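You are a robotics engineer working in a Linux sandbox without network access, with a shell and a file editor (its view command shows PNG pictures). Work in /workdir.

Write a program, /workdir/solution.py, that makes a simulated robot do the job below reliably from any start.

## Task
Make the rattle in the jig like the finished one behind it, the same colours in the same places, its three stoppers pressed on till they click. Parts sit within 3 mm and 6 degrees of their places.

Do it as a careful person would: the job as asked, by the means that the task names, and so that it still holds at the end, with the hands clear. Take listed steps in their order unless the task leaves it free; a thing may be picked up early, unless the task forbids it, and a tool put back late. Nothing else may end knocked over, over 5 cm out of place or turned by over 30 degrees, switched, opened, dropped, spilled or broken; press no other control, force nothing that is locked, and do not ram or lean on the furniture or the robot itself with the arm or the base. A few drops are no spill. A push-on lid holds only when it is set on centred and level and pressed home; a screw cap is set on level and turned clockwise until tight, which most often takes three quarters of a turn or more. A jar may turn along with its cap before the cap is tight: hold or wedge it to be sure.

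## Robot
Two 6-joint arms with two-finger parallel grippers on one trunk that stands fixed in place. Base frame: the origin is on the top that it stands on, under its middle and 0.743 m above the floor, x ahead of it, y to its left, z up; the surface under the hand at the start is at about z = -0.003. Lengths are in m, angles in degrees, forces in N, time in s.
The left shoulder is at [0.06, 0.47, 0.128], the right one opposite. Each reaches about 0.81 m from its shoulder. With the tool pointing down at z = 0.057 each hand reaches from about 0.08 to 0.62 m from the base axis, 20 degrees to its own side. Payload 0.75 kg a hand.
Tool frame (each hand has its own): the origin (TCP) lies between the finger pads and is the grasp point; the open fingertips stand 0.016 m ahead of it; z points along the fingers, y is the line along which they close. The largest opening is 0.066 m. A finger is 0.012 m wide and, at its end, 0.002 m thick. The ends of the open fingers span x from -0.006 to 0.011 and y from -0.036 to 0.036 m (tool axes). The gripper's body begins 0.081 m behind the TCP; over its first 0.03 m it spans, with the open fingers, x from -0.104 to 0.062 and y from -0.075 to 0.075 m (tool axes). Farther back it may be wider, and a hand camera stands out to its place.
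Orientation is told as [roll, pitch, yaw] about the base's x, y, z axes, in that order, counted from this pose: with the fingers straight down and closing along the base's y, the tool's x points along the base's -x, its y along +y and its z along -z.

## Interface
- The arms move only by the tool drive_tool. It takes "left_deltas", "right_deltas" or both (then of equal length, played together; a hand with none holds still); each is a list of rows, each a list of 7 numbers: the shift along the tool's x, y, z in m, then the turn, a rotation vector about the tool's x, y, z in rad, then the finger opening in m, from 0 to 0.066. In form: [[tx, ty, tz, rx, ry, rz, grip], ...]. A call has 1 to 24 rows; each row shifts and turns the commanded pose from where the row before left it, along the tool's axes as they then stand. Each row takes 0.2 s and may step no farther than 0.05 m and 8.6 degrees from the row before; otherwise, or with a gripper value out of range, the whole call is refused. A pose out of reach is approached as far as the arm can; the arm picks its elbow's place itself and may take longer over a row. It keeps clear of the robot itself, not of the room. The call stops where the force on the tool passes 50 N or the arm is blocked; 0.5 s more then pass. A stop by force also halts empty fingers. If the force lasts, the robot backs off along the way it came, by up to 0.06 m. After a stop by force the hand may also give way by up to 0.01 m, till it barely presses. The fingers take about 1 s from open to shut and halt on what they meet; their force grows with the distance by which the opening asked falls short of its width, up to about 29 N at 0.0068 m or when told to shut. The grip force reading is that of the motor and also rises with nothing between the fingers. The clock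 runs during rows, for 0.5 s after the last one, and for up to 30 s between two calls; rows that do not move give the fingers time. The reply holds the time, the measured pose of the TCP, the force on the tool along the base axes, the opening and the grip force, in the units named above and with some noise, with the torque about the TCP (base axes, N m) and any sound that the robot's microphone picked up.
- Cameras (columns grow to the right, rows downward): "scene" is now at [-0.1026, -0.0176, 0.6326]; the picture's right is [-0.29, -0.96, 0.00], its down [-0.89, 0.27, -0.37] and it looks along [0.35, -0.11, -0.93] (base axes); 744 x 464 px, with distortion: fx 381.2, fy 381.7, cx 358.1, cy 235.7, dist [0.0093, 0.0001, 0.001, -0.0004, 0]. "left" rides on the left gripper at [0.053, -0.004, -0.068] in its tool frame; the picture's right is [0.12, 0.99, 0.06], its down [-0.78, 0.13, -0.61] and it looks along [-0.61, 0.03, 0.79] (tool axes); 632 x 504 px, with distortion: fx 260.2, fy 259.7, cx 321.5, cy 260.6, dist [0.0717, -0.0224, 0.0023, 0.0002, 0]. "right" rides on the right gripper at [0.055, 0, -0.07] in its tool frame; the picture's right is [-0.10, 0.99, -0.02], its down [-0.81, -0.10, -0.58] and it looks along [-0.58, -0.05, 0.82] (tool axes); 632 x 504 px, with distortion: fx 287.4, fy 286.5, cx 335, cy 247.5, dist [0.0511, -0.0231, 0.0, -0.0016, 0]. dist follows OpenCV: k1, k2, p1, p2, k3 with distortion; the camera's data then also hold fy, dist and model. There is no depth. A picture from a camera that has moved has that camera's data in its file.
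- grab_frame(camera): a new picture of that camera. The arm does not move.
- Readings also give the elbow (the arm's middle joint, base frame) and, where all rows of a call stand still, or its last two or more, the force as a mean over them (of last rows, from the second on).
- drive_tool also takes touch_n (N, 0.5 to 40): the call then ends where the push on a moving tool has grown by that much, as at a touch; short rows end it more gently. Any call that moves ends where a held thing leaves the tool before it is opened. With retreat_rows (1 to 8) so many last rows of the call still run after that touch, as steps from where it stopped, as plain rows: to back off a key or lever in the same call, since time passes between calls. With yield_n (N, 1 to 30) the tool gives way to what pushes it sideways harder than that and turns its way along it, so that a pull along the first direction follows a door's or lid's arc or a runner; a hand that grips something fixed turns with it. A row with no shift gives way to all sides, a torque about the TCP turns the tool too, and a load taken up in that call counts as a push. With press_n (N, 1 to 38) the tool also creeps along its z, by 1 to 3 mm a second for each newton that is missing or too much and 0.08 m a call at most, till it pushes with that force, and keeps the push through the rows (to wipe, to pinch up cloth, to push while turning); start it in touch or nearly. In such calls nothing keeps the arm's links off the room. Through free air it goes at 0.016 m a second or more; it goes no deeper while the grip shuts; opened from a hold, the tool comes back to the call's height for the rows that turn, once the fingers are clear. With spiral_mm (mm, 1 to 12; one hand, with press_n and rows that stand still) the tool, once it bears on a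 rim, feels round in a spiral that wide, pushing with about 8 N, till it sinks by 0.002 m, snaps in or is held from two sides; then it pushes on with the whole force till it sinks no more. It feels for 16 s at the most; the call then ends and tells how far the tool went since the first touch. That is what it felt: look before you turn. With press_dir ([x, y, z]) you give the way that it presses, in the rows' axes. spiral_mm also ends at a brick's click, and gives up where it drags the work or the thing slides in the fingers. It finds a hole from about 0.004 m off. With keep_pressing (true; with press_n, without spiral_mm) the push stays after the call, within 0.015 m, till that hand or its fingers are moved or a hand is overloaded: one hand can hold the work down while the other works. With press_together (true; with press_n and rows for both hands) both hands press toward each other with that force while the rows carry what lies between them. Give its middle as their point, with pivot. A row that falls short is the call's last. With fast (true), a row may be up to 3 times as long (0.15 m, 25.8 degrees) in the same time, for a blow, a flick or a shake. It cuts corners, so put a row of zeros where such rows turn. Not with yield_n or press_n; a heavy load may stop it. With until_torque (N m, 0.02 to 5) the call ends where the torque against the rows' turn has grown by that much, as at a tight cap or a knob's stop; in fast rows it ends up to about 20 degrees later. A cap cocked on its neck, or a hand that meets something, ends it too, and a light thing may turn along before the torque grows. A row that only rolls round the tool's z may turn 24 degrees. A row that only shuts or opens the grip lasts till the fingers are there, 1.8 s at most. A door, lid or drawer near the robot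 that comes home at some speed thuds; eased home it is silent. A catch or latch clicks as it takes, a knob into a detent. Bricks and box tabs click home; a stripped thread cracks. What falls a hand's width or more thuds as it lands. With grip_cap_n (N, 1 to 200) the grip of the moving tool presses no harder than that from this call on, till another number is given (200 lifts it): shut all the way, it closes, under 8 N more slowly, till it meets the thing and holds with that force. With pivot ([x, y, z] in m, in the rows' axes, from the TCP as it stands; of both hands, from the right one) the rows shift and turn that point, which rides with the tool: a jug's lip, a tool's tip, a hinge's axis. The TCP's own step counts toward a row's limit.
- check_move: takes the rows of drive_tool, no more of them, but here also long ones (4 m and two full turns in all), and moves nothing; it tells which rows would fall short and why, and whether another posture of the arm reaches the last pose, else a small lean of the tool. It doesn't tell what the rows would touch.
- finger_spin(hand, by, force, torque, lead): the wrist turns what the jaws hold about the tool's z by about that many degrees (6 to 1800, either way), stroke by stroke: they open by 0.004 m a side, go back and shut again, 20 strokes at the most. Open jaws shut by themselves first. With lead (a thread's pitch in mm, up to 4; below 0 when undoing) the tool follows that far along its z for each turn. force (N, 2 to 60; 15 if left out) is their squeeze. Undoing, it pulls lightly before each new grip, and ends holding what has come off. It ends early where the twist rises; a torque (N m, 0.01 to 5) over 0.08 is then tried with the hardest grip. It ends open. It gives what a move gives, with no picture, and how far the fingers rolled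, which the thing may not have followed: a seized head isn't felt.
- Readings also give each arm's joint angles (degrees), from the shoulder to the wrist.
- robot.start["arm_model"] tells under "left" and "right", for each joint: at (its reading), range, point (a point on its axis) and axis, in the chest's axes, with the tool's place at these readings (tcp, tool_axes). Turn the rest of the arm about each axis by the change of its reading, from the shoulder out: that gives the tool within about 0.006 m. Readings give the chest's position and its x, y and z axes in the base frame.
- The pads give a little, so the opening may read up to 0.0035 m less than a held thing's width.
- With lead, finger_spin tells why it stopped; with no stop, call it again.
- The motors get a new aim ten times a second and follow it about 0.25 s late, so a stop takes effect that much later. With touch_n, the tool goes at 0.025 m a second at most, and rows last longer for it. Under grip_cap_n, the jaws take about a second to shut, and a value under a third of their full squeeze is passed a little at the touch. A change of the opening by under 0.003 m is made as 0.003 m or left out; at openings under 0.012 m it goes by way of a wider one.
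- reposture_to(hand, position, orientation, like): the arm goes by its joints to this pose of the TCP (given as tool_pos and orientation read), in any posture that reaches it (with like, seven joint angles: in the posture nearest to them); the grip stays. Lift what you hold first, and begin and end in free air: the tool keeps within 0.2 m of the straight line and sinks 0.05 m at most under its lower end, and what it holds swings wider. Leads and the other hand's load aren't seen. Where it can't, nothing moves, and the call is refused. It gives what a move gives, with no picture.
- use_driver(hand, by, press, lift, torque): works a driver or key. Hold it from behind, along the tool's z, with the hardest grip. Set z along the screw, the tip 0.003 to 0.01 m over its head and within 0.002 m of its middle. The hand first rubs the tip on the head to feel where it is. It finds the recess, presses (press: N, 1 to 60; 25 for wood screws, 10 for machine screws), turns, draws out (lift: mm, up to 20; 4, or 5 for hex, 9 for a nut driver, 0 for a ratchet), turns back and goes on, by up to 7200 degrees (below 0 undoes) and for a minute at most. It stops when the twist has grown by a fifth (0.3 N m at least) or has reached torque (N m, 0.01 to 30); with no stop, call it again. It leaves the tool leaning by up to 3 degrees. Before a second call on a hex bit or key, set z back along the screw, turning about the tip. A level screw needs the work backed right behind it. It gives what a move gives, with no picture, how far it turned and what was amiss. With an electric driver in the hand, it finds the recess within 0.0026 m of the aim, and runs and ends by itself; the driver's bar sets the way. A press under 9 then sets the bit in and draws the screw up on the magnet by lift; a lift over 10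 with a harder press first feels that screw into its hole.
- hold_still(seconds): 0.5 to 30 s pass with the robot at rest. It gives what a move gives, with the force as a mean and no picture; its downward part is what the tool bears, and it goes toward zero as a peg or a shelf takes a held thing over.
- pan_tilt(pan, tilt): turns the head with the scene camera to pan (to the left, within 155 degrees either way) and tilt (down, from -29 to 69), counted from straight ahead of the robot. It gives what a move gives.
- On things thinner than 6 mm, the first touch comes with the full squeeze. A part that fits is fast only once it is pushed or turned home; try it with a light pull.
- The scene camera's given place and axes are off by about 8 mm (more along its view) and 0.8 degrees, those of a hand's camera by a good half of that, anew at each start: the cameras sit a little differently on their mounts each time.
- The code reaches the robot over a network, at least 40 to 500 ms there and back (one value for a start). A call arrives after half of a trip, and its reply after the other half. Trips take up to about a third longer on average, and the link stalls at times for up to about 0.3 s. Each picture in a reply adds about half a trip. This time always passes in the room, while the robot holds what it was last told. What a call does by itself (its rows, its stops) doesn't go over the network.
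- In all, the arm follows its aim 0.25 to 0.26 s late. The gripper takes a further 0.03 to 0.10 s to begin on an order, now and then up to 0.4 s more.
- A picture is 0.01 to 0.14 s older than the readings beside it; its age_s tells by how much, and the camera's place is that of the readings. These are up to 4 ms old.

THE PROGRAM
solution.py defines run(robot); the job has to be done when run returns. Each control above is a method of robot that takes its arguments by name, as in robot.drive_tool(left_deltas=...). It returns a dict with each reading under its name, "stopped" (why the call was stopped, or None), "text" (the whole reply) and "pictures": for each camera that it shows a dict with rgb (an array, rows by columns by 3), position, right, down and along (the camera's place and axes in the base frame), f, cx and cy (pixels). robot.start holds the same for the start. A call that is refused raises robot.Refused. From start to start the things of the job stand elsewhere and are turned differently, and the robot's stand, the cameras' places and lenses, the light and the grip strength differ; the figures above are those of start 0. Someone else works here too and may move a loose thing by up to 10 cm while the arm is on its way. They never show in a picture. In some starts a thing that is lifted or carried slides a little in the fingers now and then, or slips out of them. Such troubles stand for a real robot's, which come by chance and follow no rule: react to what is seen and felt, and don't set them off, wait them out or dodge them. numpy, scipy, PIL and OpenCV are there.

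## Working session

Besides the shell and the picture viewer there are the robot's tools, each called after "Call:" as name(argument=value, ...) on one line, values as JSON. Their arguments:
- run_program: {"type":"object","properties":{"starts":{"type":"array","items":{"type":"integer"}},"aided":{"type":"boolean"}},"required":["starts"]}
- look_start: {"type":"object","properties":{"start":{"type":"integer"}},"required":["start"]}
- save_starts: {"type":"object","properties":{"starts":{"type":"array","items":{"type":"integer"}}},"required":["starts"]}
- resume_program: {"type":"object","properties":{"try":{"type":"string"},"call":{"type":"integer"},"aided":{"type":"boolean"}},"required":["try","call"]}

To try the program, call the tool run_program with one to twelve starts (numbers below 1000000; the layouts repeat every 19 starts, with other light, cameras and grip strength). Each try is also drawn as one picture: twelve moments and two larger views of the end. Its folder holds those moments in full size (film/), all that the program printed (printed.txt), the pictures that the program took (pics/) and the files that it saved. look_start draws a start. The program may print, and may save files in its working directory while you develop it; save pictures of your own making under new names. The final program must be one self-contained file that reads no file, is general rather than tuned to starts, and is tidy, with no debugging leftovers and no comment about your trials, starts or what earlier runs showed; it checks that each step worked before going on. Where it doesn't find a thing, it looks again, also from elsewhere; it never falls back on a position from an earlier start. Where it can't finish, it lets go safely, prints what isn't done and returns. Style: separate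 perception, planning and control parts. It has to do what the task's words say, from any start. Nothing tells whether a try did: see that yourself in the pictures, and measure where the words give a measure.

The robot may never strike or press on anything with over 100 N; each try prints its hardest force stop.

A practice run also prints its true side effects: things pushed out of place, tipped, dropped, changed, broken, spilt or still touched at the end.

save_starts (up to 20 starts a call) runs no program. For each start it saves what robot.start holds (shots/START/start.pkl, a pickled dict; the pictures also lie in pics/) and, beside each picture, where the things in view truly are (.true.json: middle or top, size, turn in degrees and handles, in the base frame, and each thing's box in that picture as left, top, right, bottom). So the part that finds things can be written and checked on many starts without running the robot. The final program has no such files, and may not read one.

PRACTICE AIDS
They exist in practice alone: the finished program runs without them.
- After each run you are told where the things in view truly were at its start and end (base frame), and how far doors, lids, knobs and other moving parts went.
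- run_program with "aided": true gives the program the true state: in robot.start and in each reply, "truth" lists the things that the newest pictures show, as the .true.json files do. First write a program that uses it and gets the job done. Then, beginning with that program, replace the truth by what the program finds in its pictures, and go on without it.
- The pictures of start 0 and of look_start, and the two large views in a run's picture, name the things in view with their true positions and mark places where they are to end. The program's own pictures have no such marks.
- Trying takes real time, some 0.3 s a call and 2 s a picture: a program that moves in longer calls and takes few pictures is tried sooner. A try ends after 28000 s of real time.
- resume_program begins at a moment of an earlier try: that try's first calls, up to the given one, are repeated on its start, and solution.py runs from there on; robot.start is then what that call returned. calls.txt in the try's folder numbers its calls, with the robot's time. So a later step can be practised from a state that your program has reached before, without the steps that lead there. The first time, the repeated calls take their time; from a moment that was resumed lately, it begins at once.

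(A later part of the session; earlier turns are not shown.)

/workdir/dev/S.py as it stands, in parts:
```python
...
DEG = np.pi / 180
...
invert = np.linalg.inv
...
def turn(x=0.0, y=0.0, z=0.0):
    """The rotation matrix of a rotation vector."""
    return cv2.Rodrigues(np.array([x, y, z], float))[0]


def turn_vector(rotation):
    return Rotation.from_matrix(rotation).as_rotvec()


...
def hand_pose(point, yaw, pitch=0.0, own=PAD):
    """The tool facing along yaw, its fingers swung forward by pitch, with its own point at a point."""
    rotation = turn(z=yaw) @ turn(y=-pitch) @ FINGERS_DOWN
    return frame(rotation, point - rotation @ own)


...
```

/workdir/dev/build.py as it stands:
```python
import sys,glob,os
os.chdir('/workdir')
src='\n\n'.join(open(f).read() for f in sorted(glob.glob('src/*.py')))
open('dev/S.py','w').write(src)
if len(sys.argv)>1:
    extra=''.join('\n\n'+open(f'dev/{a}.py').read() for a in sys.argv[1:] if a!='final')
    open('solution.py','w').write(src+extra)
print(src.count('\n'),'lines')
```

```bash
cd /workdir && sed -n 715,750p runs/049_start99/log.txt | cut -c1-220; cat dev/res.py
```

```text
   fit_thing view208 <white [ 199.1 -365.1   -3.3] ax[ 2.5 -7.3 56.8] q0.62> -> <white [ 199.4 -364.9   -4.2] ax[ 3.2 -7.3 56.7] q0.64> 41/64 sw0.28 0.0s
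   fit_thing view208 <white [ 199.1 -365.1   -3.3] ax[ 2.5 -7.3 56.8] q0.62> -> <white [ 199.2 -365.    -3.9] ax[ 3.4 -7.3 56.7] q0.64> 41/64 sw0.42 0.0s
   fit_thing view208 <shaded white [ 199.1 -365.1   -3.3] ax[ 2.5 -7.3 56.8] q0.62> -> <shaded white [ 198.4 -368.1   -7. ] ax[  1.8 -10.   56.4] q0.42> 27/64 sw-1.28 0.0s
   fit_thing view208 <shaded white [ 199.1 -365.1   -3.3] ax[ 2.5 -7.3 56.8] q0.62> -> <shaded white [ 196.3 -367.3   -0.8] ax[ 2.4 -7.7 56.7] q0.33> 21/64 sw1.61 0.0s
   fit_thing view208 <sunlit white [ 199.1 -365.1   -3.3] ax[ 2.5 -7.3 56.8] q0.62> -> <sunlit white [ 199.5 -364.9   -3.8] ax[ 2.5 -7.7 56.7] q0.59> 38/64 sw-0.24 0.0s
  sight -> <white [ 199.4 -364.9   -4.2] ax[ 3.2 -7.3 56.7] q0.64>  0.1s
    #209 t360 r n1 [ 189.8 -367.5   10.7] [1.9, 3.0, 31.1] F [0.7, 0.3, 3.1] w30.4>30.0/0.0   
      miss [-1.5 -1.1  3.4] dq*10 [  1.1 -10.9  -0.   -1.4  12.   12.1] lag [-1.  2.  1.  1. -1. -1.]
    #210 t360 r n1 [ 189.5 -367.8   10.4] [2.3, 3.1, 30.7] F [1.7, 3.5, 2.9] w30.4>30.0/0.0   
      miss [-1.8 -1.6  3. ] dq*10 [ -4.  -10.6   0.7   4.3  11.8   7. ] lag [-1.  2.  1.  1. -1. -1.]
    #211 t361 r n1 [ 190.2 -367.1   10.8] [2.0, 3.0, 31.2] F [-6.4, -6.2, -1.3] w30.4>30.0/0.1   
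      miss [-1.1 -0.7  3.5] dq*10 [  0.4 -10.   -1.1  -0.1  12.1   9.4] lag [ 1.   2.  -0.8 -1.  -1.  -1. ]
    #212 t362 r n1 [ 190.4 -367.1   10.8] [2.0, 3.0, 31.6] F [-0.4, 0.8, 2.8] w30.4>30.0/0.2   
      miss [-0.9 -0.7  3.5] dq*10 [ 0.2 -9.6 -1.5 -0.4 12.2  5.5] lag [-1.   2.   1.   0.2 -1.  -1. ]
    #213 t363 r n1 [ 190.4 -367.1   10.8] [2.0, 3.0, 31.6] F [2.3, 2.2, 2.2] w30.4>30.0/0.1   
      miss [-0.9 -0.7  3.5] dq*10 [ 0.2 -9.6 -1.5 -0.4 12.2  5.5] lag [-1.  2.  1.  1. -1. -1.]
    #214 t364 r n1 [ 190.4 -367.1   10.8] [2.0, 3.0, 31.6] F [2.1, 1.5, 2.9] w30.4>30.0/0.1   
      miss [-0.9 -0.7  3.5] dq*10 [ 0.2 -9.6 -1.5 -0.4 12.2  5.5] lag [-1.  2.  1.  1. -1. -1.]
    #215 t365 r n1 [ 190.4 -367.1   10.8] [2.0, 3.0, 31.6] F [2.9, 1.2, 1.9] w30.4>30.0/0.1   
      miss [-0.9 -0.7  3.5] dq*10 [ 0.2 -9.6 -1.5 -0.4 12.2  5.5] lag [-1.  2.  1.  1. -1. -1.]
    #216 t366 r n1 [ 190.4 -367.1   10.8] [2.0, 3.0, 31.6] F [3.2, 1.1, 3.2] w30.4>30.0/0.0   
      miss [-0.9 -0.7  3.5] dq*10 [ 0.2 -9.6 -1.5 -0.4 12.2  5.5] lag [-1.  2.  1.  1. -1. -1.]
  >sight  <white [ 199.4 -364.9   -4.2] ax[ 3.2 -7.3 56.7] q0.64> 0.004
   fit_thing view217 <white [ 199.4 -364.9   -4.2] ax[ 3.2 -7.3 56.7] q0.64> -> <white [ 199.7 -364.8   -4.7] ax[ 4.9 -7.3 56.6] q0.69> 44/64 sw0.43 0.0s
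   fit_thing view217 <white [ 199.4 -364.9   -4.2] ax[ 3.2 -7.3 56.7] q0.64> -> <white [ 199.8 -364.7   -4.8] ax[ 4.3 -7.5 56.6] q0.70> 45/64 sw0.42 0.0s
   fit_thing view217 <shaded white [ 199.4 -364.9   -4.2] ax[ 3.2 -7.3 56.7] q0.64> -> <shaded white [ 199.8 -368.1   -8. ] ax[ 2.4 -8.6 56.6] q0.33> 21/64 sw-1.50 0.0s
   fit_thing view217 <shaded white [ 199.4 -364.9   -4.2] ax[ 3.2 -7.3 56.7] q0.64> -> <shaded white [ 197.  -366.9   -2. ] ax[ 2.3 -8.2 56.7] q0.23> 15/64 sw1.48 0.0s
   fit_thing view217 <sunlit white [ 199.4 -364.9   -4.2] ax[ 3.2 -7.3 56.7] q0.64> -> <sunlit white [ 199.5 -365.    -3.9] ax[ 4.  -7.5 56.7] q0.66> 42/64 sw0.11 0.0s
  sight -> <white [ 199.8 -364.7   -4.8] ax[ 4.3 -7.5 56.6] q0.70>  0.1s
    #218 t368 r n1 [ 190.4 -367.1   10.8] [2.0, 3.0, 31.6] F [2.5, 1.0, 2.6] w30.4>30.0/0.1   
      miss [-1.3 -0.9  4.1] dq*10 [  0.5 -11.9  -1.2  -0.4  14.2   5.8] lag [-1.  2.  1.  1. -1. -1.]
    #219 t369 r n1 [ 190.4 -367.1   10.8] [2.0, 3.0, 31.6] F [3.6, 1.0, 2.2] w30.4>30.0/0.0   
      miss [-1.3 -0.9  4.1] dq*10 [  0.5 -11.9  -1.2  -0.4  14.2   5.8] lag [-1.  2.  1.  1. -1. -1.]
    #220 t370 r n1 [ 190.4 -367.1   10.8] [2.0, 3.0, 31.6] F [3.4, 1.9, 2.7] w30.4>30.0/0.0   
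      miss [-1.3 -0.9  4.1] dq*10 [  0.5 -11.9  -1.2  -0.4  14.2   5.8] lag [-1.  2.  1.  1. -1. -1.]
    #221 t371 r n1 [ 190.4 -367.1   10.8] [2.0, 3.0, 31.6] F [2.9, 1.4, 1.9] w30.4>30.0/0.0   
# build solution.py that resumes from a 'mount' snapshot: res.py RUN first_call [parts]
import sys,pickle,base64,subprocess,zlib
a,b=sys.argv[1].split(':'); n=int(sys.argv[2]); parts=int(sys.argv[3]) if len(sys.argv)>3 else 1
snap=next(s for s in pickle.load(open(f'/workdir/runs/{int(a):03d}_start{b}/rec.pkl','rb'))['snap'] if s['name']=='mount' and s['n']>=n)
subprocess.run(['python3','/workdir/dev/build.py','dbg'])
open('/workdir/solution.py','a').write(f'''
import base64, zlib
_S = pickle.loads(zlib.decompress(base64.b64decode({base64.b64encode(zlib.compress(pickle.dumps(snap)))!r})))
_ST = pickle.loads(zlib.decompress(base64.b64decode({base64.b64encode(zlib.compress(pickle.dumps(pickle.load(open(f'/workdir/runs/{int(a):03d}_start{b}/rec.pkl','rb'))['start'])))!r})))
def _ainit(self, robot):
    kinematics = {{side: Kinematics(_ST["arm_model"][side], _ST["chest position"]) for side in SIDES}}
    self.robot = robot; self.calibration = Calibration(kinematics, None); self.bench = Bench(self.calibration); self.planner = Planner(self.bench)
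    robot.start = _ST; self.arms = {{side: Arm(robot, side, self.calibration) for side in SIDES}}; _JOB.append(self); _restore(self, _S)
Assembler.__init__ = _ainit
def _assemble(self):
    todo = [(l, p) for l, p in itertools.product(range(4), range(3)) if self.calibration.filled[p] <= l][:{parts}]
    for layer, pin in todo:
        self.insist("part failed", self.mount, self.pattern[pin][layer], pin, times=20); self.bench.missing = None
        if LAYERS[layer] is STOPPER: self.insist("no click", self.press_home, pin, times=6)
Assembler.assemble = _assemble
''')
print('resume at call',snap['n'],snap['args'])
```

```bash
cd /workdir && cat > solution.py <<'EOF'
import numpy as np
def run(robot):
    def show(r):
        print([l for l in r['text'].split('\n') if not l.startswith(('left','chest','head','right_ft_t','right_el','right_op','right_fi'))], [k for k in r if ' ' in k and not k.startswith(('chest','head','left'))])
    show(robot.start)
    print(robot.start.get('arm_model'))
    for i in range(3):
        print(robot.check_move(right_deltas=[[0,0,0.004,0,0,0,0.0304]])['text'])
        show(robot.drive_tool(right_deltas=[[0,0,0.004,0,0,0,0.0304]]))
    for i in range(6):
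        show(robot.drive_tool(right_deltas=[[0,0,-0.01,0,0,0,0.0304]]))
EOF
```

```text
(no output)
```

Call:
resume_program(try="049_start99", call=225)

```text
start 99: the program ran to its end; ended at 384 s after 12 calls; force stops 0; side effects: none; picture: runs/050_start99/film.png
truly, at the start (base frame, m): red bottle top middle [0.357, 0.354, 0.014], turned 73.0 degrees; white bead middle [0.187, -0.366, -0.002], turned 88.0 degrees; yellow bottle top middle [0.419, 0.297, 0.014], turned 93.0 degrees; green bottle top middle [0.359, 0.296, 0.014], turned -81.0 degrees; black bead middle [0.165, -0.209, -0.002], turned 60.0 degrees; red bottle top middle [0.419, 0.358, 0.014], turned 87.0 degrees; yellow bottle top middle [0.36, 0.237, 0.014], turned 88.0 degrees; blue bead middle [0.37, -0.265, -0.002], turned -117.0 degrees; green bottle top middle [0.421, 0.24, 0.014], turned -87.0 degrees; stopper middle [0.303, -0.202, 0.009], turned 116.0 degrees; stopper middle [0.304, -0.306, 0.009], turned -29.0 degrees; rattle stick middle [0.253, -0.004, 0.025], turned -89.0 degrees; finished rattle middle [0.483, -0.001, 0.099], turned -89.0 degrees; bottle top board middle [0.389, 0.297, 0.003], turned -89.0 degrees; bead board middle [0.278, -0.284, -0.001], turned -87.0 degrees
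truly, at the end (base frame, m): red bottle top middle [0.253, 0.016, 0.014], turned -78.0 degrees; white bead middle [0.187, -0.366, -0.002], turned 88.0 degrees; yellow bottle top middle [0.418, 0.297, 0.014], turned 93.0 degrees; green bottle top middle [0.254, -0.047, 0.014], turned 126.0 degrees; black bead middle [0.165, -0.209, -0.002], turned 60.0 degrees; red bottle top middle [0.418, 0.358, 0.014], turned 87.0 degrees; yellow bottle top middle [0.255, -0.108, 0.014], turned -78.0 degrees; blue bead middle [0.37, -0.265, -0.002], turned -117.0 degrees; green bottle top middle [0.421, 0.24, 0.014], turned -87.0 degrees; stopper middle [0.303, -0.202, 0.009], turned 116.0 degrees; stopper middle [0.304, -0.306, 0.009], turned -29.0 degrees; stopper middle [0.302, -0.425, -0.002], turned 3.0 degrees; bead board middle [0.278, -0.284, -0.001], turned -87.0 degrees; bottle top board middle [0.389, 0.297, 0.003], turned -89.0 degrees; rattle stick middle [0.253, -0.004, 0.025], turned -89.0 degrees; finished rattle middle [0.483, -0.001, 0.099], turned -89.0 degrees
e: [3.8, 1.7, 2.0]', 'right_joint angles: [35.7, -16.0, 0.0, 153.9, 3.1, 45.0, 1.8]', "right hand out of reach, approached as far as the arm can: row 1 (row 1: the arm would meet the robot's body; short by 0.004 m and 0.0 degrees)", "right joints allow a turn about the tool's z of: [170.0, 0.0]"] ['right_joint angles', 'right hand out of reach, approached as far as the arm can', "right joints allow a turn about the tool's z of"]
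['clock: 379.3', 'right_tool_pos: [0.1851, -0.3705, 0.0147]', 'right_orientation: [2.0, 4.4, 31.7]', 'right_ft_force: [-0.6, 0.0, -9.5]', 'right_joint angles: [35.7, -17.0, 0.0, 153.8, 3.1, 47.6, 1.8]', "right joints allow a turn about the tool's z of: [170.0, -170.0]"] ['right_joint angles', "right joints allow a turn about the tool's z of"]
['clock: 380.3', 'right_tool_pos: [0.1855, -0.3707, 0.0243]', 'right_orientation: [2.0, 4.5, 31.7]', 'right_ft_force: [-0.6, 1.0, -9.4]', 'right_joint angles: [35.5, -19.0, 0.0, 152.8, 3.0, 50.6, 1.8]', "right joints allow a turn about the tool's z of: [170.0, -170.0]"] ['right_joint angles', "right joints allow a turn about the tool's z of"]
['clock: 381.3', 'right_tool_pos: [0.1864, -0.3705, 0.0345]', 'right_orientation: [2.0, 4.4, 31.7]', 'right_ft_force: [-0.3, 1.2, -9.4]', 'right_joint angles: [35.3, -20.9, 0.0, 151.7, 2.9, 53.5, 1.8]', "right joints allow a turn about the tool's z of: [170.0, -170.0]"] ['right_joint angles', "right joints allow a turn about the tool's z of"]
['clock: 382.2', 'right_tool_pos: [0.1874, -0.3702, 0.0448]', 'right_orientation: [2.0, 4.4, 31.8]', 'right_ft_force: [0.2, 1.9, -9.1]', 'right_joint angles: [35.2, -22.6, 0.0, 150.5, 2.8, 56.5, 1.8]', "right joints allow a turn about the tool's z of: [170.0, -170.0]"] ['right_joint angles', "right joints allow a turn about the tool's z of"]
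['clock: 383.2', 'right_tool_pos: [0.1875, -0.3708, 0.0541]', 'right_orientation: [2.0, 4.5, 31.7]', 'right_ft_force: [0.4, 0.7, -8.9]', 'right_joint angles: [35.0, -24.1, 0.0, 149.3, 2.7, 59.2, 1.9]', "right joints allow a turn about the tool's z of: [170.0, -170.0]"] ['right_joint angles', "right joints allow a turn about the tool's z of"]
['clock: 384.2', 'right_tool_pos: [0.1887, -0.3701, 0.0646]', 'right_orientation: [2.1, 4.4, 31.8]', 'right_ft_force: [0.5, 1.0, -8.4]', 'right_joint angles: [35.0, -25.5, 0.0, 147.9, 2.6, 61.9, 1.9]', "right joints allow a turn about the tool's z of: [170.0, -170.0]"] ['right_joint angles', "right joints allow a turn about the tool's z of"]
```

```bash
cd /workdir && cut -c1-900 runs/050_start99/printed.txt | head -12; sed -n 60,142p src/10_geometry.py
```

```text
['clock: 374.6', 'right_tool_pos: [0.1902, -0.3672, 0.0105]', 'right_orientation: [2.0, 3.0, 31.6]', 'right_ft_force: [2.5, 1.7, 1.7]', 'right_joint angles: [35.7, -16.0, 0.0, 153.9, 3.1, 45.0, 1.8]', "right joints allow a turn about the tool's z of: [170.0, 0.0]"] ['right_joint angles', "right joints allow a turn about the tool's z of"]
{'left': {'at': [23.2, -10.13, 0.0, 90.24, 0.09, 100.44, 23.12], 'range': [[-175.0, 175.0], [-104.0, 70.0], [0.0, 0.0], [2.0, 178.0], [-175.0, 175.0], [-105.0, 126.0], [-175.0, 175.0]], 'point': [[0.06, 0.47, -0.048], [0.06, 0.47, 0.0], [0.06, 0.47, 0.0], [0.0654, 0.4677, 0.3058], [0.2465, 0.3901, 0.3402], [0.3371, 0.3513, 0.3573], [0.3361, 0.3515, 0.2526]], 'axis': [[0.0, 0.0, -1.0], [0.3939, 0.9191, 0.0], [0.0, 0.0, 0.0], [0.3939, 0.9191, 0.0], [-0.9055, 0.3881, -0.1716], [0.3942, 0.919, -0.0015], [0.0096, -0.0025, 1.0]], 'slides': [False, False, False, False, False, False, False], 'tcp': [0.3352, 0.3518, 0.1576], 'tool_axes': [[-1.0,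 0.0008, 0.0088], [0.0008, 1.0, 0.0025], [-0.0088, 0.0025, -1.0]]}, 'right': {'at': [64.22, 44.13, 0.0, 25.17, 0.1, 111.7, 64.1], 'range': [[-175.0, 175.0], [-104.0, 70.0], [0.0, 0.0], [2.0, 178.0], [-175.0, 175.0], [-105.0, 126.0], [-175.0, 175.0]], 'poin
right hand would fall short: row 1 (row 1: the arm would meet the robot's body; short by 0.004 m and 0.0 degrees; no clear posture reaches the last pose from here; it does with the tool turned by [-13.0, -8.0, 1.0] degrees about the base axes)
['clock: 375.9', 'right_tool_pos: [0.1902, -0.3672, 0.0105]', 'right_orientation: [2.0, 3.0, 31.6]', 'right_ft_force: [2.5, 1.1, 2.1]', 'right_joint angles: [35.7, -16.0, 0.0, 153.9, 3.1, 45.0, 1.8]', "right hand out of reach, approached as far as the arm can: row 1 (row 1: the arm would meet the robot's body; short by 0.004 m and 0.0 degrees)", "right joints allow a turn about the tool's z of: [170.0, 0.0]"] ['right_joint angles', 'right hand out of reach, approached as far as the arm can', "right joints allow a turn about the tool's z of"]
right hand would fall short: row 1 (row 1: the arm would meet the robot's body; short by 0.004 m and 0.0 degrees; no clear posture reaches the last pose from here; it does with the tool turned by [-13.0, -8.0, 1.0] degrees about the base axes)
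['clock: 377.1', 'right_tool_pos: [0.1902, -0.3672, 0.0105]', 'right_orientation: [2.0, 3.0, 31.6]', 'right_ft_force: [2.3, 1.0, 2.3]', 'right_joint angles: [35.7, -16.0, 0.0, 153.9, 3.1, 45.0, 1.8]', "right hand out of reach, approached as far as the arm can: row 1 (row 1: the arm would meet the robot's body; short by 0.004 m and 0.0 degrees)", "right joints allow a turn about the tool's z of: [170.0, 0.0]"] ['right_joint angles', 'right hand out of reach, approached as far as the arm can', "right joints allow a turn about the tool's z of"]
right hand would fall short: row 1 (row 1: the arm would meet the robot's body; short by 0.004 m and 0.0 degrees; no clear posture reaches the last pose from here; it does with the tool turned by [-13.0, -8.0, 1.0] degrees about the base axes)
['clock: 378.4', 'right_tool_pos: [0.1902, -0.3672, 0.0105]', 'right_orientation: [2.0, 3.0, 31.6]', 'right_ft_force: [3.8, 1.7, 2.0]', 'right_joint angles: [35.7, -16.0, 0.0, 153.9, 3.1, 45.0, 1.8]', "right hand out of reach, approached as far as the arm can: row 1 (row 1: the arm would meet the robot's body; short by 0.004 m and 0.0 degrees)", "right joints allow a turn about the tool's z of: [170.0, 0.0]"] ['right_joint angles', 'right hand out of reach, approached as far as the arm can', "right joints allow a turn about the tool's z of"]
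['clock: 379.3', 'right_tool_pos: [0.1851, -0.3705, 0.0147]', 'right_orientation: [2.0, 4.4, 31.7]', 'right_ft_force: [-0.6, 0.0, -9.5]', 'right_joint angles: [35.7, -17.0, 0.0, 153.8, 3.1, 47.6, 1.8]', "right joints allow a turn about the tool's z of: [170.0, -170.0]"] ['right_joint angles', "right joints allow a turn about the tool's z of"]
['clock: 380.3', 'right_tool_pos: [0.1855, -0.3707, 0.0243]', 'right_orientation: [2.0, 4.5, 31.7]', 'right_ft_force: [-0.6, 1.0, -9.4]', 'right_joint angles: [35.5, -19.0, 0.0, 152.8, 3.0, 50.6, 1.8]', "right joints allow a turn about the tool's z of: [170.0, -170.0]"] ['right_joint angles', "right joints allow a turn about the tool's z of"]
['clock: 381.3', 'right_tool_pos: [0.1864, -0.3705, 0.0345]', 'right_orientation: [2.0, 4.4, 31.7]', 'right_ft_force: [-0.3, 1.2, -9.4]', 'right_joint angles: [35.3, -20.9, 0.0, 151.7, 2.9, 53.5, 1.8]', "right joints allow a turn about the tool's z of: [170.0, -170.0]"] ['right_joint angles', "right joints allow a turn about the tool's z of"]
['clock: 382.2', 'right_tool_pos: [0.1874, -0.3702, 0.0448]', 'right_orientation: [2.0, 4.4, 31.8]', 'right_ft_force: [0.2, 1.9, -9.1]', 'right_joint angles: [35.2, -22.6, 0.0, 150.5, 2.8, 56.5, 1.8]', "right joints allow a turn about the tool's z of: [170.0, -170.0]"] ['right_joint angles', "right joints allow a turn about the tool's z of"]
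    axis = np.cross(a, b)
    return turn(*unit(axis) * np.arctan2(length(axis), a @ b))


def frame(rotation=np.eye(3), origin=(0.0, 0.0, 0.0)):
    pose = np.eye(4)
    pose[:3, :3], pose[:3, 3] = rotation, origin
    return pose


def twist(values):
    """A pose from three angles and three lengths."""
    return frame(turn(*values[:3]), values[3:6])


def shifted(pose, shift):
    return frame(pose[:3, :3], pose[:3, 3] + shift)


def blend(first, second, share):
    rotation = turn(*share * turn_vector(second[:3, :3] @ first[:3, :3].T)) @ first[:3, :3]
    return frame(rotation, first[:3, 3] + share * (second[:3, 3] - first[:3, 3]))


def apply(pose, points):
    return np.asarray(points) @ pose[:3, :3].T + pose[:3, 3]


def circle(radius, height=0.0, count=36):
    angles = np.arange(count) * 2 * np.pi / count
    return np.stack([radius * np.cos(angles), radius * np.sin(angles), np.full(count, height)], 1)


def corners(box):
    """The eight corners of a box given by its lowest and highest corner."""
    return np.array(list(itertools.product(*np.transpose(box))))


def plane_grid(half_x, half_y, step, height=0.0):
    """Points of a level grid around the origin: x runs along the columns, y along the rows."""
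    x, y = (np.arange(-round(half / step), round(half / step) + 1) * step for half in (half_x, half_y))
    return np.stack(np.broadcast_arrays(x[None], y[:, None], height), -1)


class Kinematics:
    """One arm as waist, shoulder, elbow and a three-joint wrist; all angles zero is straight up."""

    def __init__(self, model, chest):
        points = np.array(model["point"]) + chest
        self.shoulder = points[1]
        self.links = length(np.diff([points[1], points[3], points[5], np.add(model["tcp"], chest)], axis=0))
        self.limits = np.radians(model["range"])[[0, 1, 3, 4, 5, 6]]
        tool = frame(np.transpose(model["tool_axes"]), np.add(model["tcp"], chest))
        self.limits[1:3] += (self.inverse(tool)[1:3] - np.radians(model["at"])[[1, 3]])[:, None]

    def forward(self, joints):
        """The tool's pose."""
        upper = turn(z=joints[0]) @ turn(y=joints[1])
        fore = upper @ turn(y=joints[2])
        hand = fore @ turn(z=joints[3]) @ turn(y=joints[4]) @ turn(z=joints[5])
        return frame(hand, self.shoulder + self.links @ [upper[:, 2], fore[:, 2], hand[:, 2]])

    def inverse(self, pose):
        """Joint angles with the elbow up; beyond reach the arm comes out straight."""
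        upper, fore, hand = self.links
        wrist = pose[:3, 3] - hand * pose[:3, 2] - self.shoulder
        elbow = np.arccos(np.clip((wrist @ wrist - upper ** 2 - fore ** 2) / (2 * upper * fore), -1, 1))
        shoulder = (np.arctan2(length(wrist[:2]), wrist[2])
                    - np.arctan2(fore * np.sin(elbow), upper + fore * np.cos(elbow)))
        rest = (turn(z=heading(wrist)) @ turn(y=shoulder + elbow)).T @ pose[:3, :3]
        return np.array([heading(wrist), shoulder, elbow, heading(rest[:, 2]),
                         np.arccos(np.clip(rest[2, 2], -1, 1)), np.arctan2(rest[2, 1], -rest[2, 0])])

    def confined(self, joints):
        """The nearest joint angles that the arm can take."""
        low, high = (self.limits + [1.5 * DEG, -1.5 * DEG]).T
        return np.clip(joints, np.r_[low[:2], 6 * DEG, low[3:]], high)

    def slack(self, joints):
        """The least angle by which the joints stay off their limits and off awkward postures."""
        low = np.maximum(self.limits[:, 0] + 2 * DEG, np.radians([-170, -90, 15, -110, 8, -180]))
        high = np.minimum(self.limits[:, 1] - 2 * DEG, np.radians([170, 180, 160, 110, 180, 180]))
        return min((joints - low).min(), (high - joints).min())
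```

```bash
cd /workdir; for x in 043_start81:115 047_start98:111 049_start143:67 049_start140:114 047_start87:633; do f=runs/${x%%:*}/log.txt; n=${x##*:}; echo == $x; grep -E "#($((n-2))|$((n-1))|$n|$((n+1))|$((n+2))) " -A1 $f | grep -v '^--' | cut -c1-170; done; sed -n 1,60p src/36_bench.py
```

```text
== 043_start81:115
    #113 t204 l n4 [331.9 236.7  58.3] [-2.6, -0.9, -36.6] F [0.3, -0.3, -9.7] w23.8>30.1/9.9   
      miss [ 1.  -0.3  0.6] dq*10 [ 1.   2.7 -5.1 -0.6  5.4 -0. ] lag [ 1.  -3.  -1.   0.8  1.  -1. ]
    #115 t208 l n13 [387.3 -46.9  32.8] [1.3, -6.6, -90.4] F [17.5, -26.5, -1.2] w23.8>30.1/10.6   
      miss [  0.8   1.6 -20.7] dq*10 [  0.6  33.6 -27.7   2.7  14.6  -1.8] lag [-1.   0.7  1.  -1.  -1.   1. ]
    #116 t209 l n1 [385.6 -48.1  48.4] [2.6, -8.8, -90.7] F [18.9, -27.9, 0.2] w23.8>29.7/9.9   
      miss [-0.9  0.3  6.7] dq*10 [ -0.9 -12.1  11.    1.   -3.9  -0.1] lag [-1.  -4.5  1.  -1.  -1.   1. ]
    #117 t210 l n1 [385.8 -49.3  46. ] [2.5, -9.1, -90.7] F [-12.4, 18.1, -0.6] w23.8>29.7/10.4   
      miss [-0.7 -0.9  4.3] dq*10 [-0.5 -9.9 11.6 -1.6 -8.6  0.7] lag [ 1.   4.5 -1.  -1.   1.   1. ]
== 047_start98:111
    #109 t212 l n4 [265.  -28.1  53.5] [3.2, -2.9, -84.5] F [-0.3, 1.4, -7.4] w42.0>42.1/0.1   
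      miss [ 0.5  2.3 -4.1] dq*10 [ 1.3 -2.  11.7  0.7 -9.9 -0.6] lag [ 1.  -4.  -1.  -0.4  1.  -1. ]
    #110 t217 l n22 [278.  473.2 254.2] [2.7, -4.7, 0.8] F [11.2, 0.6, 5.5] w42.0>42.1/0.0   
      miss [1.5 1.7 7.7] dq*10 [  2.7  -3.9 -12.1   2.    4.    1.7] lag [ 1.  -2.2  1.   1.   1.  -1. ]
    #111 t223 r n22 [274.7 -13.5  34.6] [-2.5, 4.5, 101.0] F [1.1, 2.7, 4.2] w45.2>45.2/0.0   
      miss [  1.6  -1.7 -16.2] dq*10 [-1.9 18.5 -0.2 -1.6 -4.8 -0.1] lag [ 1.   3.9  1.  -1.  -1.  -1. ]
    #113 t225 r n1 [272.6  -9.6  39.9] [-2.9, 3.3, 101.2] F [0.3, -0.3, -6.2] w45.2>45.2/0.1   
      miss [-0.2 -0.5 -2.6] dq*10 [-0.8  1.7  2.2  2.  -2.6 -1.7] lag [ 1.  -3.9 -1.   1.  -1.   1. ]
== 049_start143:67
    #65 t122 r n4 [341.2 -30.2  53.4] [-1.0, -0.9, 90.5] F [-1.0, -3.9, -8.8] w41.5>41.6/0.0   
      miss [-0.6 -0.9 -4.4] dq*10 [-0.   0.2  8.3  0.2 -8.5 -0.6] lag [ 0.6 -4.  -1.   0.2  1.   1. ]
    #66 t126 r n20 [ 267.1 -470.7  245.8] [-1.0, -2.7, 0.4] F [11.2, 1.8, 5.9] w41.5>41.6/0.0   
      miss [-1.1  0.7  7.7] dq*10 [ 3.1 -9.9 -7.9 -1.   4.2  2. ] lag [-1.  -2.2  1.  -1.   1.   1. ]
    #67 t132 l n21 [340.7 -22.7  42.8] [5.3, -0.4, 88.9] F [17.0, -27.2, -0.4] w44.2>44.1/0.1   
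      miss [ -4.6   1.3 -15.2] dq*10 [-3.1 11.5  7.  -0.9 -2.2 -4.3] lag [-1.  -4.3  1.  -1.  -1.  -1. ]
    #69 t133 l n1 [343.9 -23.4  46.8] [4.5, 0.3, 88.9] F [1.9, -5.1, -4.8] w44.2>44.1/0.1   
      miss [-1.7  1.  -1.7] dq*10 [-1.6  2.6 -1.7  1.8  5.4 -1.6] lag [ 1.  -4.3  1.   1.  -1.   1. ]
== 049_start140:114
    #112 t216 l n4 [266.9  50.3  55.4] [0.5, -0.8, -85.9] F [0.1, 1.4, -7.4] w45.1>45.1/0.0   
      miss [ 0.1  0.  -2. ] dq*10 [ 0.1  1.5  1.6  0.3 -3.1 -0.6] lag [-1.  -3.7 -1.  -1.   1.   1. ]
    #113 t221 l n21 [264.9 465.4 243.3] [-0.7, -2.1, -2.4] F [9.8, -0.8, 3.6] w45.1>45.1/0.2   
      miss [-2.7 -1.5  4.8] dq*10 [ -5.3 -11.9  -1.1   1.    1.9  -2.3] lag [ 1.  -2.2  1.  -1.   1.  -1. ]
    #114 t228 r n22 [274.1  51.4  44.2] [1.0, 1.6, 94.7] F [12.6, 27.7, -0.8] w47.3>48.0/0.0   
      miss [  4.   -6.8 -13.7] dq*10 [-5.8  9.1  9.1 -1.6  0.4 -5.2] lag [ 1.  -4.3  1.  -1.  -1.  -1. ]
    #116 t230 r n1 [268.9  59.5  48.1] [0.5, 0.0, 94.7] F [0.5, 1.8, -6.0] w47.3>48.0/0.0   
      miss [-0.9 -1.1 -1.4] dq*10 [-0.  -2.1  6.6  1.3 -2.6 -0. ] lag [ 1.  -3.6 -1.   1.  -1.   1. ]
== 047_start87:633
    #633 t906 r n23 [256.9  56.7  64.1] [-1.6, 1.1, -1.3] F [-9.4, -28.8, -5.0] w66.0>65.3/0.0   
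      miss [ -2.4  -7.8 -16.2] dq*10 [ -1.2 -19.6  68.4   1.8 -38.1  -0.7] lag [ 1.   4.3 -1.   1.   1.   1. ]
    #635 t908 r n8 [262.7   8.9  69.8] [-3.1, 2.7, 13.6] F [8.2, 21.0, -0.3] w66.0>65.3/0.0   
      miss [ -4.8  -2.5 -10.6] dq*10 [  3.7  22.1 -18.7  -0.1  29.5   4.3] lag [-1.  -4.   1.   0.4 -1.  -1. ]
# ======================================================================================
# Perception: the map of the table
# ======================================================================================

SEEN_ONCE, SEEN_TWICE, JUST_HANDLED = 1, 2, 4  # added to the score of a part on the map


def name_colours(samples):
    """The colours of the parts on each pin, by samples of them; the kit has two tops and one bead of each colour."""
    def hue(place):
        tints = chroma(samples[place])
        return wrap(heading(length(tints) @ tints) - 70 * DEG)

    def paleness(pin):
        return np.percentile(samples[pin, 1], 40, 0).min() / np.median(samples[pin, 3], 0).max()

    tops = sorted(itertools.product(range(3), (0, 2)), key=hue)
    *dark, white = sorted(range(3), key=paleness)
    black, blue = sorted(dark, key=lambda pin: -np.median(warmth(samples[pin, 1])))
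    names = dict(zip(tops + [(white, 1), (black, 1), (blue, 1)],
                     ("red", "red", "yellow", "yellow", "green", "green", "white", "black", "blue")))
    return tuple(tuple(names.get((pin, layer), "orange") for layer in range(4)) for pin in range(3))


class Bench:
    """What is known of the things on the table."""

    def __init__(self, calibration):
        self.calibration = calibration
        self.stand_from_jig = None
        self.boards = []
        self.parts = []  # the loose ones, and spots that may be some
        self.missing = None  # the colour of a part that is not where it should be

    @property
    def ground(self):
        """The jig's frame without its scale."""
        jig = self.calibration.jig()
        return frame(jig[:3, :3] / self.calibration.scale, jig[:3, 3])

    @property
    def stand(self):
        return self.ground @ self.stand_from_jig

    @property
    def rest(self):
        """The frame of the place on the handle where a bottle top changes hands."""
        return self.calibration.jig() @ self.calibration.stick() @ frame(origin=REST)

    def find_stand(self, view, needed=0.15):
        """Look behind the jig for the row of three stoppers on the finished rattle."""
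        known = self.stand_from_jig is not None
        around = self.stand_from_jig if known else frame(origin=[0, 0.25, 0])
        shifts = plane_grid(*(0.03, 0.04) if known else (0.1, 0.07), 2 * MM)
        blur = 1.0 if view.name == "scene" else 5.0
        level = cv2.GaussianBlur(np.maximum(likeness_picture(view, "orange"), GREY_AS_ORANGE), (0, 0), blur)

        def orange(pin, aside):
            pixels = view.project(apply(self.ground, apply(around @ ON_STAND @ seat(pin, 3), [aside, 0, 0]) + shifts))
            return np.where(view.shows(pixels), view.sample(pixels, level), np.nan)
```

```bash
cd /workdir && grep -n "FEET\|FITTINGS" -A3 src/20_things.py | head -30; grep -n "def obstacles" -A28 src/36_bench.py; python3 dev/build.py final >/dev/null; cat >> solution.py <<'EOF'


def run(robot):
    import re, pickle
    side = "right"
    reply = robot.drive_tool(right_deltas=[[0, 0, -0.04, 0, 0, 0, 0.04]] * 4)
    home = hand_pose(np.array([0.34, -0.33, 0.2]), 25 * DEG, own=np.zeros(3))
    reply = robot.reposture_to(hand=side, position=home[:3, 3].tolist(), orientation=[0, 0, 25], like=reply["right_joint angles"])
    shoulder = np.array([0.06, -0.47, 0])
    out = []
    def probe(a, b):
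        rows = [np.r_[s[:3, 3], turn_vector(s[:3, :3]), 0.04].tolist() for s in (invert(home) @ a, invert(a) @ b)]
        out.append((a, b, robot.check_move(right_deltas=rows)["text"]))
    for bearing, z, yaw, pitch in itertools.product((0, 40, 80), (0.005, 0.05, 0.12), (0, 60, -60, 120), (-25, 0, 25)):
        a, b = (hand_pose(shoulder + turn(z=bearing * DEG) @ [r, 0, z], (bearing + yaw) * DEG, pitch * DEG, np.zeros(3)) for r in (0.36, 0.06))
        probe(a, b)
    for y, yaw, pitch in itertools.product((-0.2, -0.1, 0, 0.05), (0, 70, 140), (0, 25)):
        a, b = (hand_pose(np.array([x, y, 0.005]), yaw * DEG, pitch * DEG, np.zeros(3)) for x in (0.25, -0.12))
        probe(a, b)
    pickle.dump(out, open("probe.pkl", "wb"))
    print(out[0][2])
EOF
```

```text
110:FEET = np.array([[[-190, 395, 0], [135, 545, 110]], [[-190, -545, 0], [135, -395, 110]],
111-                 [[-52, -52, 0], [52, 52, 50]]]) * MM
112:FITTINGS = np.array([[[-205, 360, 0], [170, 580, 12]], [[-205, -580, 0], [170, -360, 12]],
113-                     [[-110, -32, 0], [34, 32, 400]]]) * MM
140:    def obstacles(self, spare=None):
141-        """All that stands on the table, but for one part, as rows of x, y, yaw, half sizes, rounding and top.
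142-
143-        A doubtful spot on the jig is taken for a piece of the jig.
144-        """
145-        def block(pose, box):
146-            middle, half = apply(pose, box.mean(0)), length(pose[:3, 0]) * (box[1] - box[0]) / 2
147-            return [*middle[:2], heading(pose[:, 0]), *half[:2], 0, middle[2] + half[2]]
148-
149-        def post(point, radius, height):
150-            return [*point[:2], 0, 0, 0, radius, point[2] + height]
151-
152-        jig = self.calibration.jig()
153-        rows = [block(np.eye(4), box) for box in (*FEET, *FITTINGS)] + [block(jig, box) for box in JIG_BOXES]
154-        rows += [post(arm.shoulder, 0.075, 0.17) for arm in self.calibration.kinematics.values()]
155-        rows += [block(self.stand, box) for box in (*STAND, BEYOND_STAND) if self.stand_from_jig is not None]
156-        rows += [post(body.mean(0), np.ptp(body[:, 0]) / 2, np.ptp(body[:, 2]) / 2)
157-                 for body in stack_bodies(jig, self.calibration.filled)]
158-        radius, height = PEDESTAL if spare and spare.shape is CAP else PEG
159-        for board in self.boards:
160-            rows += [block(board.pose, BOARD)] + [post(peg, radius, height) for peg in apply(board.pose, BOARD_PEGS)
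161-                                                  if not spare or length((peg - spare.centre)[:2]) > 2 * radius]
162-        rows += [post(part.centre, part.radius, part.half) for part in self.parts if part is not spare
163-                 and (part.score > SEEN_TWICE or (abs(apply(invert(jig), part.centre)) > PLATE[1])[:2].any())]
164-        return np.array(rows)
```

Call:
resume_program(try="049_start99", call=225)

```text
start 99: the program ran to its end; ended at 414 s after 134 calls; force stops 0; side effects: none; picture: runs/051_start99/film.png
truly, at the start (base frame, m): red bottle top middle [0.357, 0.354, 0.014], turned 73.0 degrees; white bead middle [0.187, -0.366, -0.002], turned 88.0 degrees; yellow bottle top middle [0.419, 0.297, 0.014], turned 93.0 degrees; green bottle top middle [0.359, 0.296, 0.014], turned -81.0 degrees; black bead middle [0.165, -0.209, -0.002], turned 60.0 degrees; red bottle top middle [0.419, 0.358, 0.014], turned 87.0 degrees; yellow bottle top middle [0.36, 0.237, 0.014], turned 88.0 degrees; blue bead middle [0.37, -0.265, -0.002], turned -117.0 degrees; green bottle top middle [0.421, 0.24, 0.014], turned -87.0 degrees; stopper middle [0.303, -0.202, 0.009], turned 116.0 degrees; stopper middle [0.304, -0.306, 0.009], turned -29.0 degrees; rattle stick middle [0.253, -0.004, 0.025], turned -89.0 degrees; finished rattle middle [0.483, -0.001, 0.099], turned -89.0 degrees; bottle top board middle [0.389, 0.297, 0.003], turned -89.0 degrees; bead board middle [0.278, -0.284, -0.001], turned -87.0 degrees
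truly, at the end (base frame, m): red bottle top middle [0.253, 0.016, 0.014], turned -78.0 degrees; white bead middle [0.187, -0.366, -0.002], turned 88.0 degrees; yellow bottle top middle [0.418, 0.297, 0.014], turned 93.0 degrees; green bottle top middle [0.254, -0.047, 0.014], turned 126.0 degrees; black bead middle [0.165, -0.209, -0.002], turned 60.0 degrees; red bottle top middle [0.418, 0.358, 0.014], turned 87.0 degrees; yellow bottle top middle [0.255, -0.108, 0.014], turned -78.0 degrees; blue bead middle [0.37, -0.265, -0.002], turned -117.0 degrees; green bottle top middle [0.421, 0.24, 0.014], turned -87.0 degrees; stopper middle [0.303, -0.202, 0.009], turned 116.0 degrees; stopper middle [0.304, -0.306, 0.009], turned -29.0 degrees; stopper middle [0.302, -0.425, -0.002], turned 3.0 degrees; bead board middle [0.278, -0.284, -0.001], turned -87.0 degrees; bottle top board middle [0.389, 0.297, 0.003], turned -89.0 degrees; finished rattle middle [0.483, -0.001, 0.099], turned -89.0 degrees; rattle stick middle [0.253, -0.004, 0.025], turned -89.0 degrees
right hand would fall short: row 2 (row 2: the arm would meet the robot's body; short by 0.056 m and 0.0 degrees; no clear posture reaches the last pose from here)
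```

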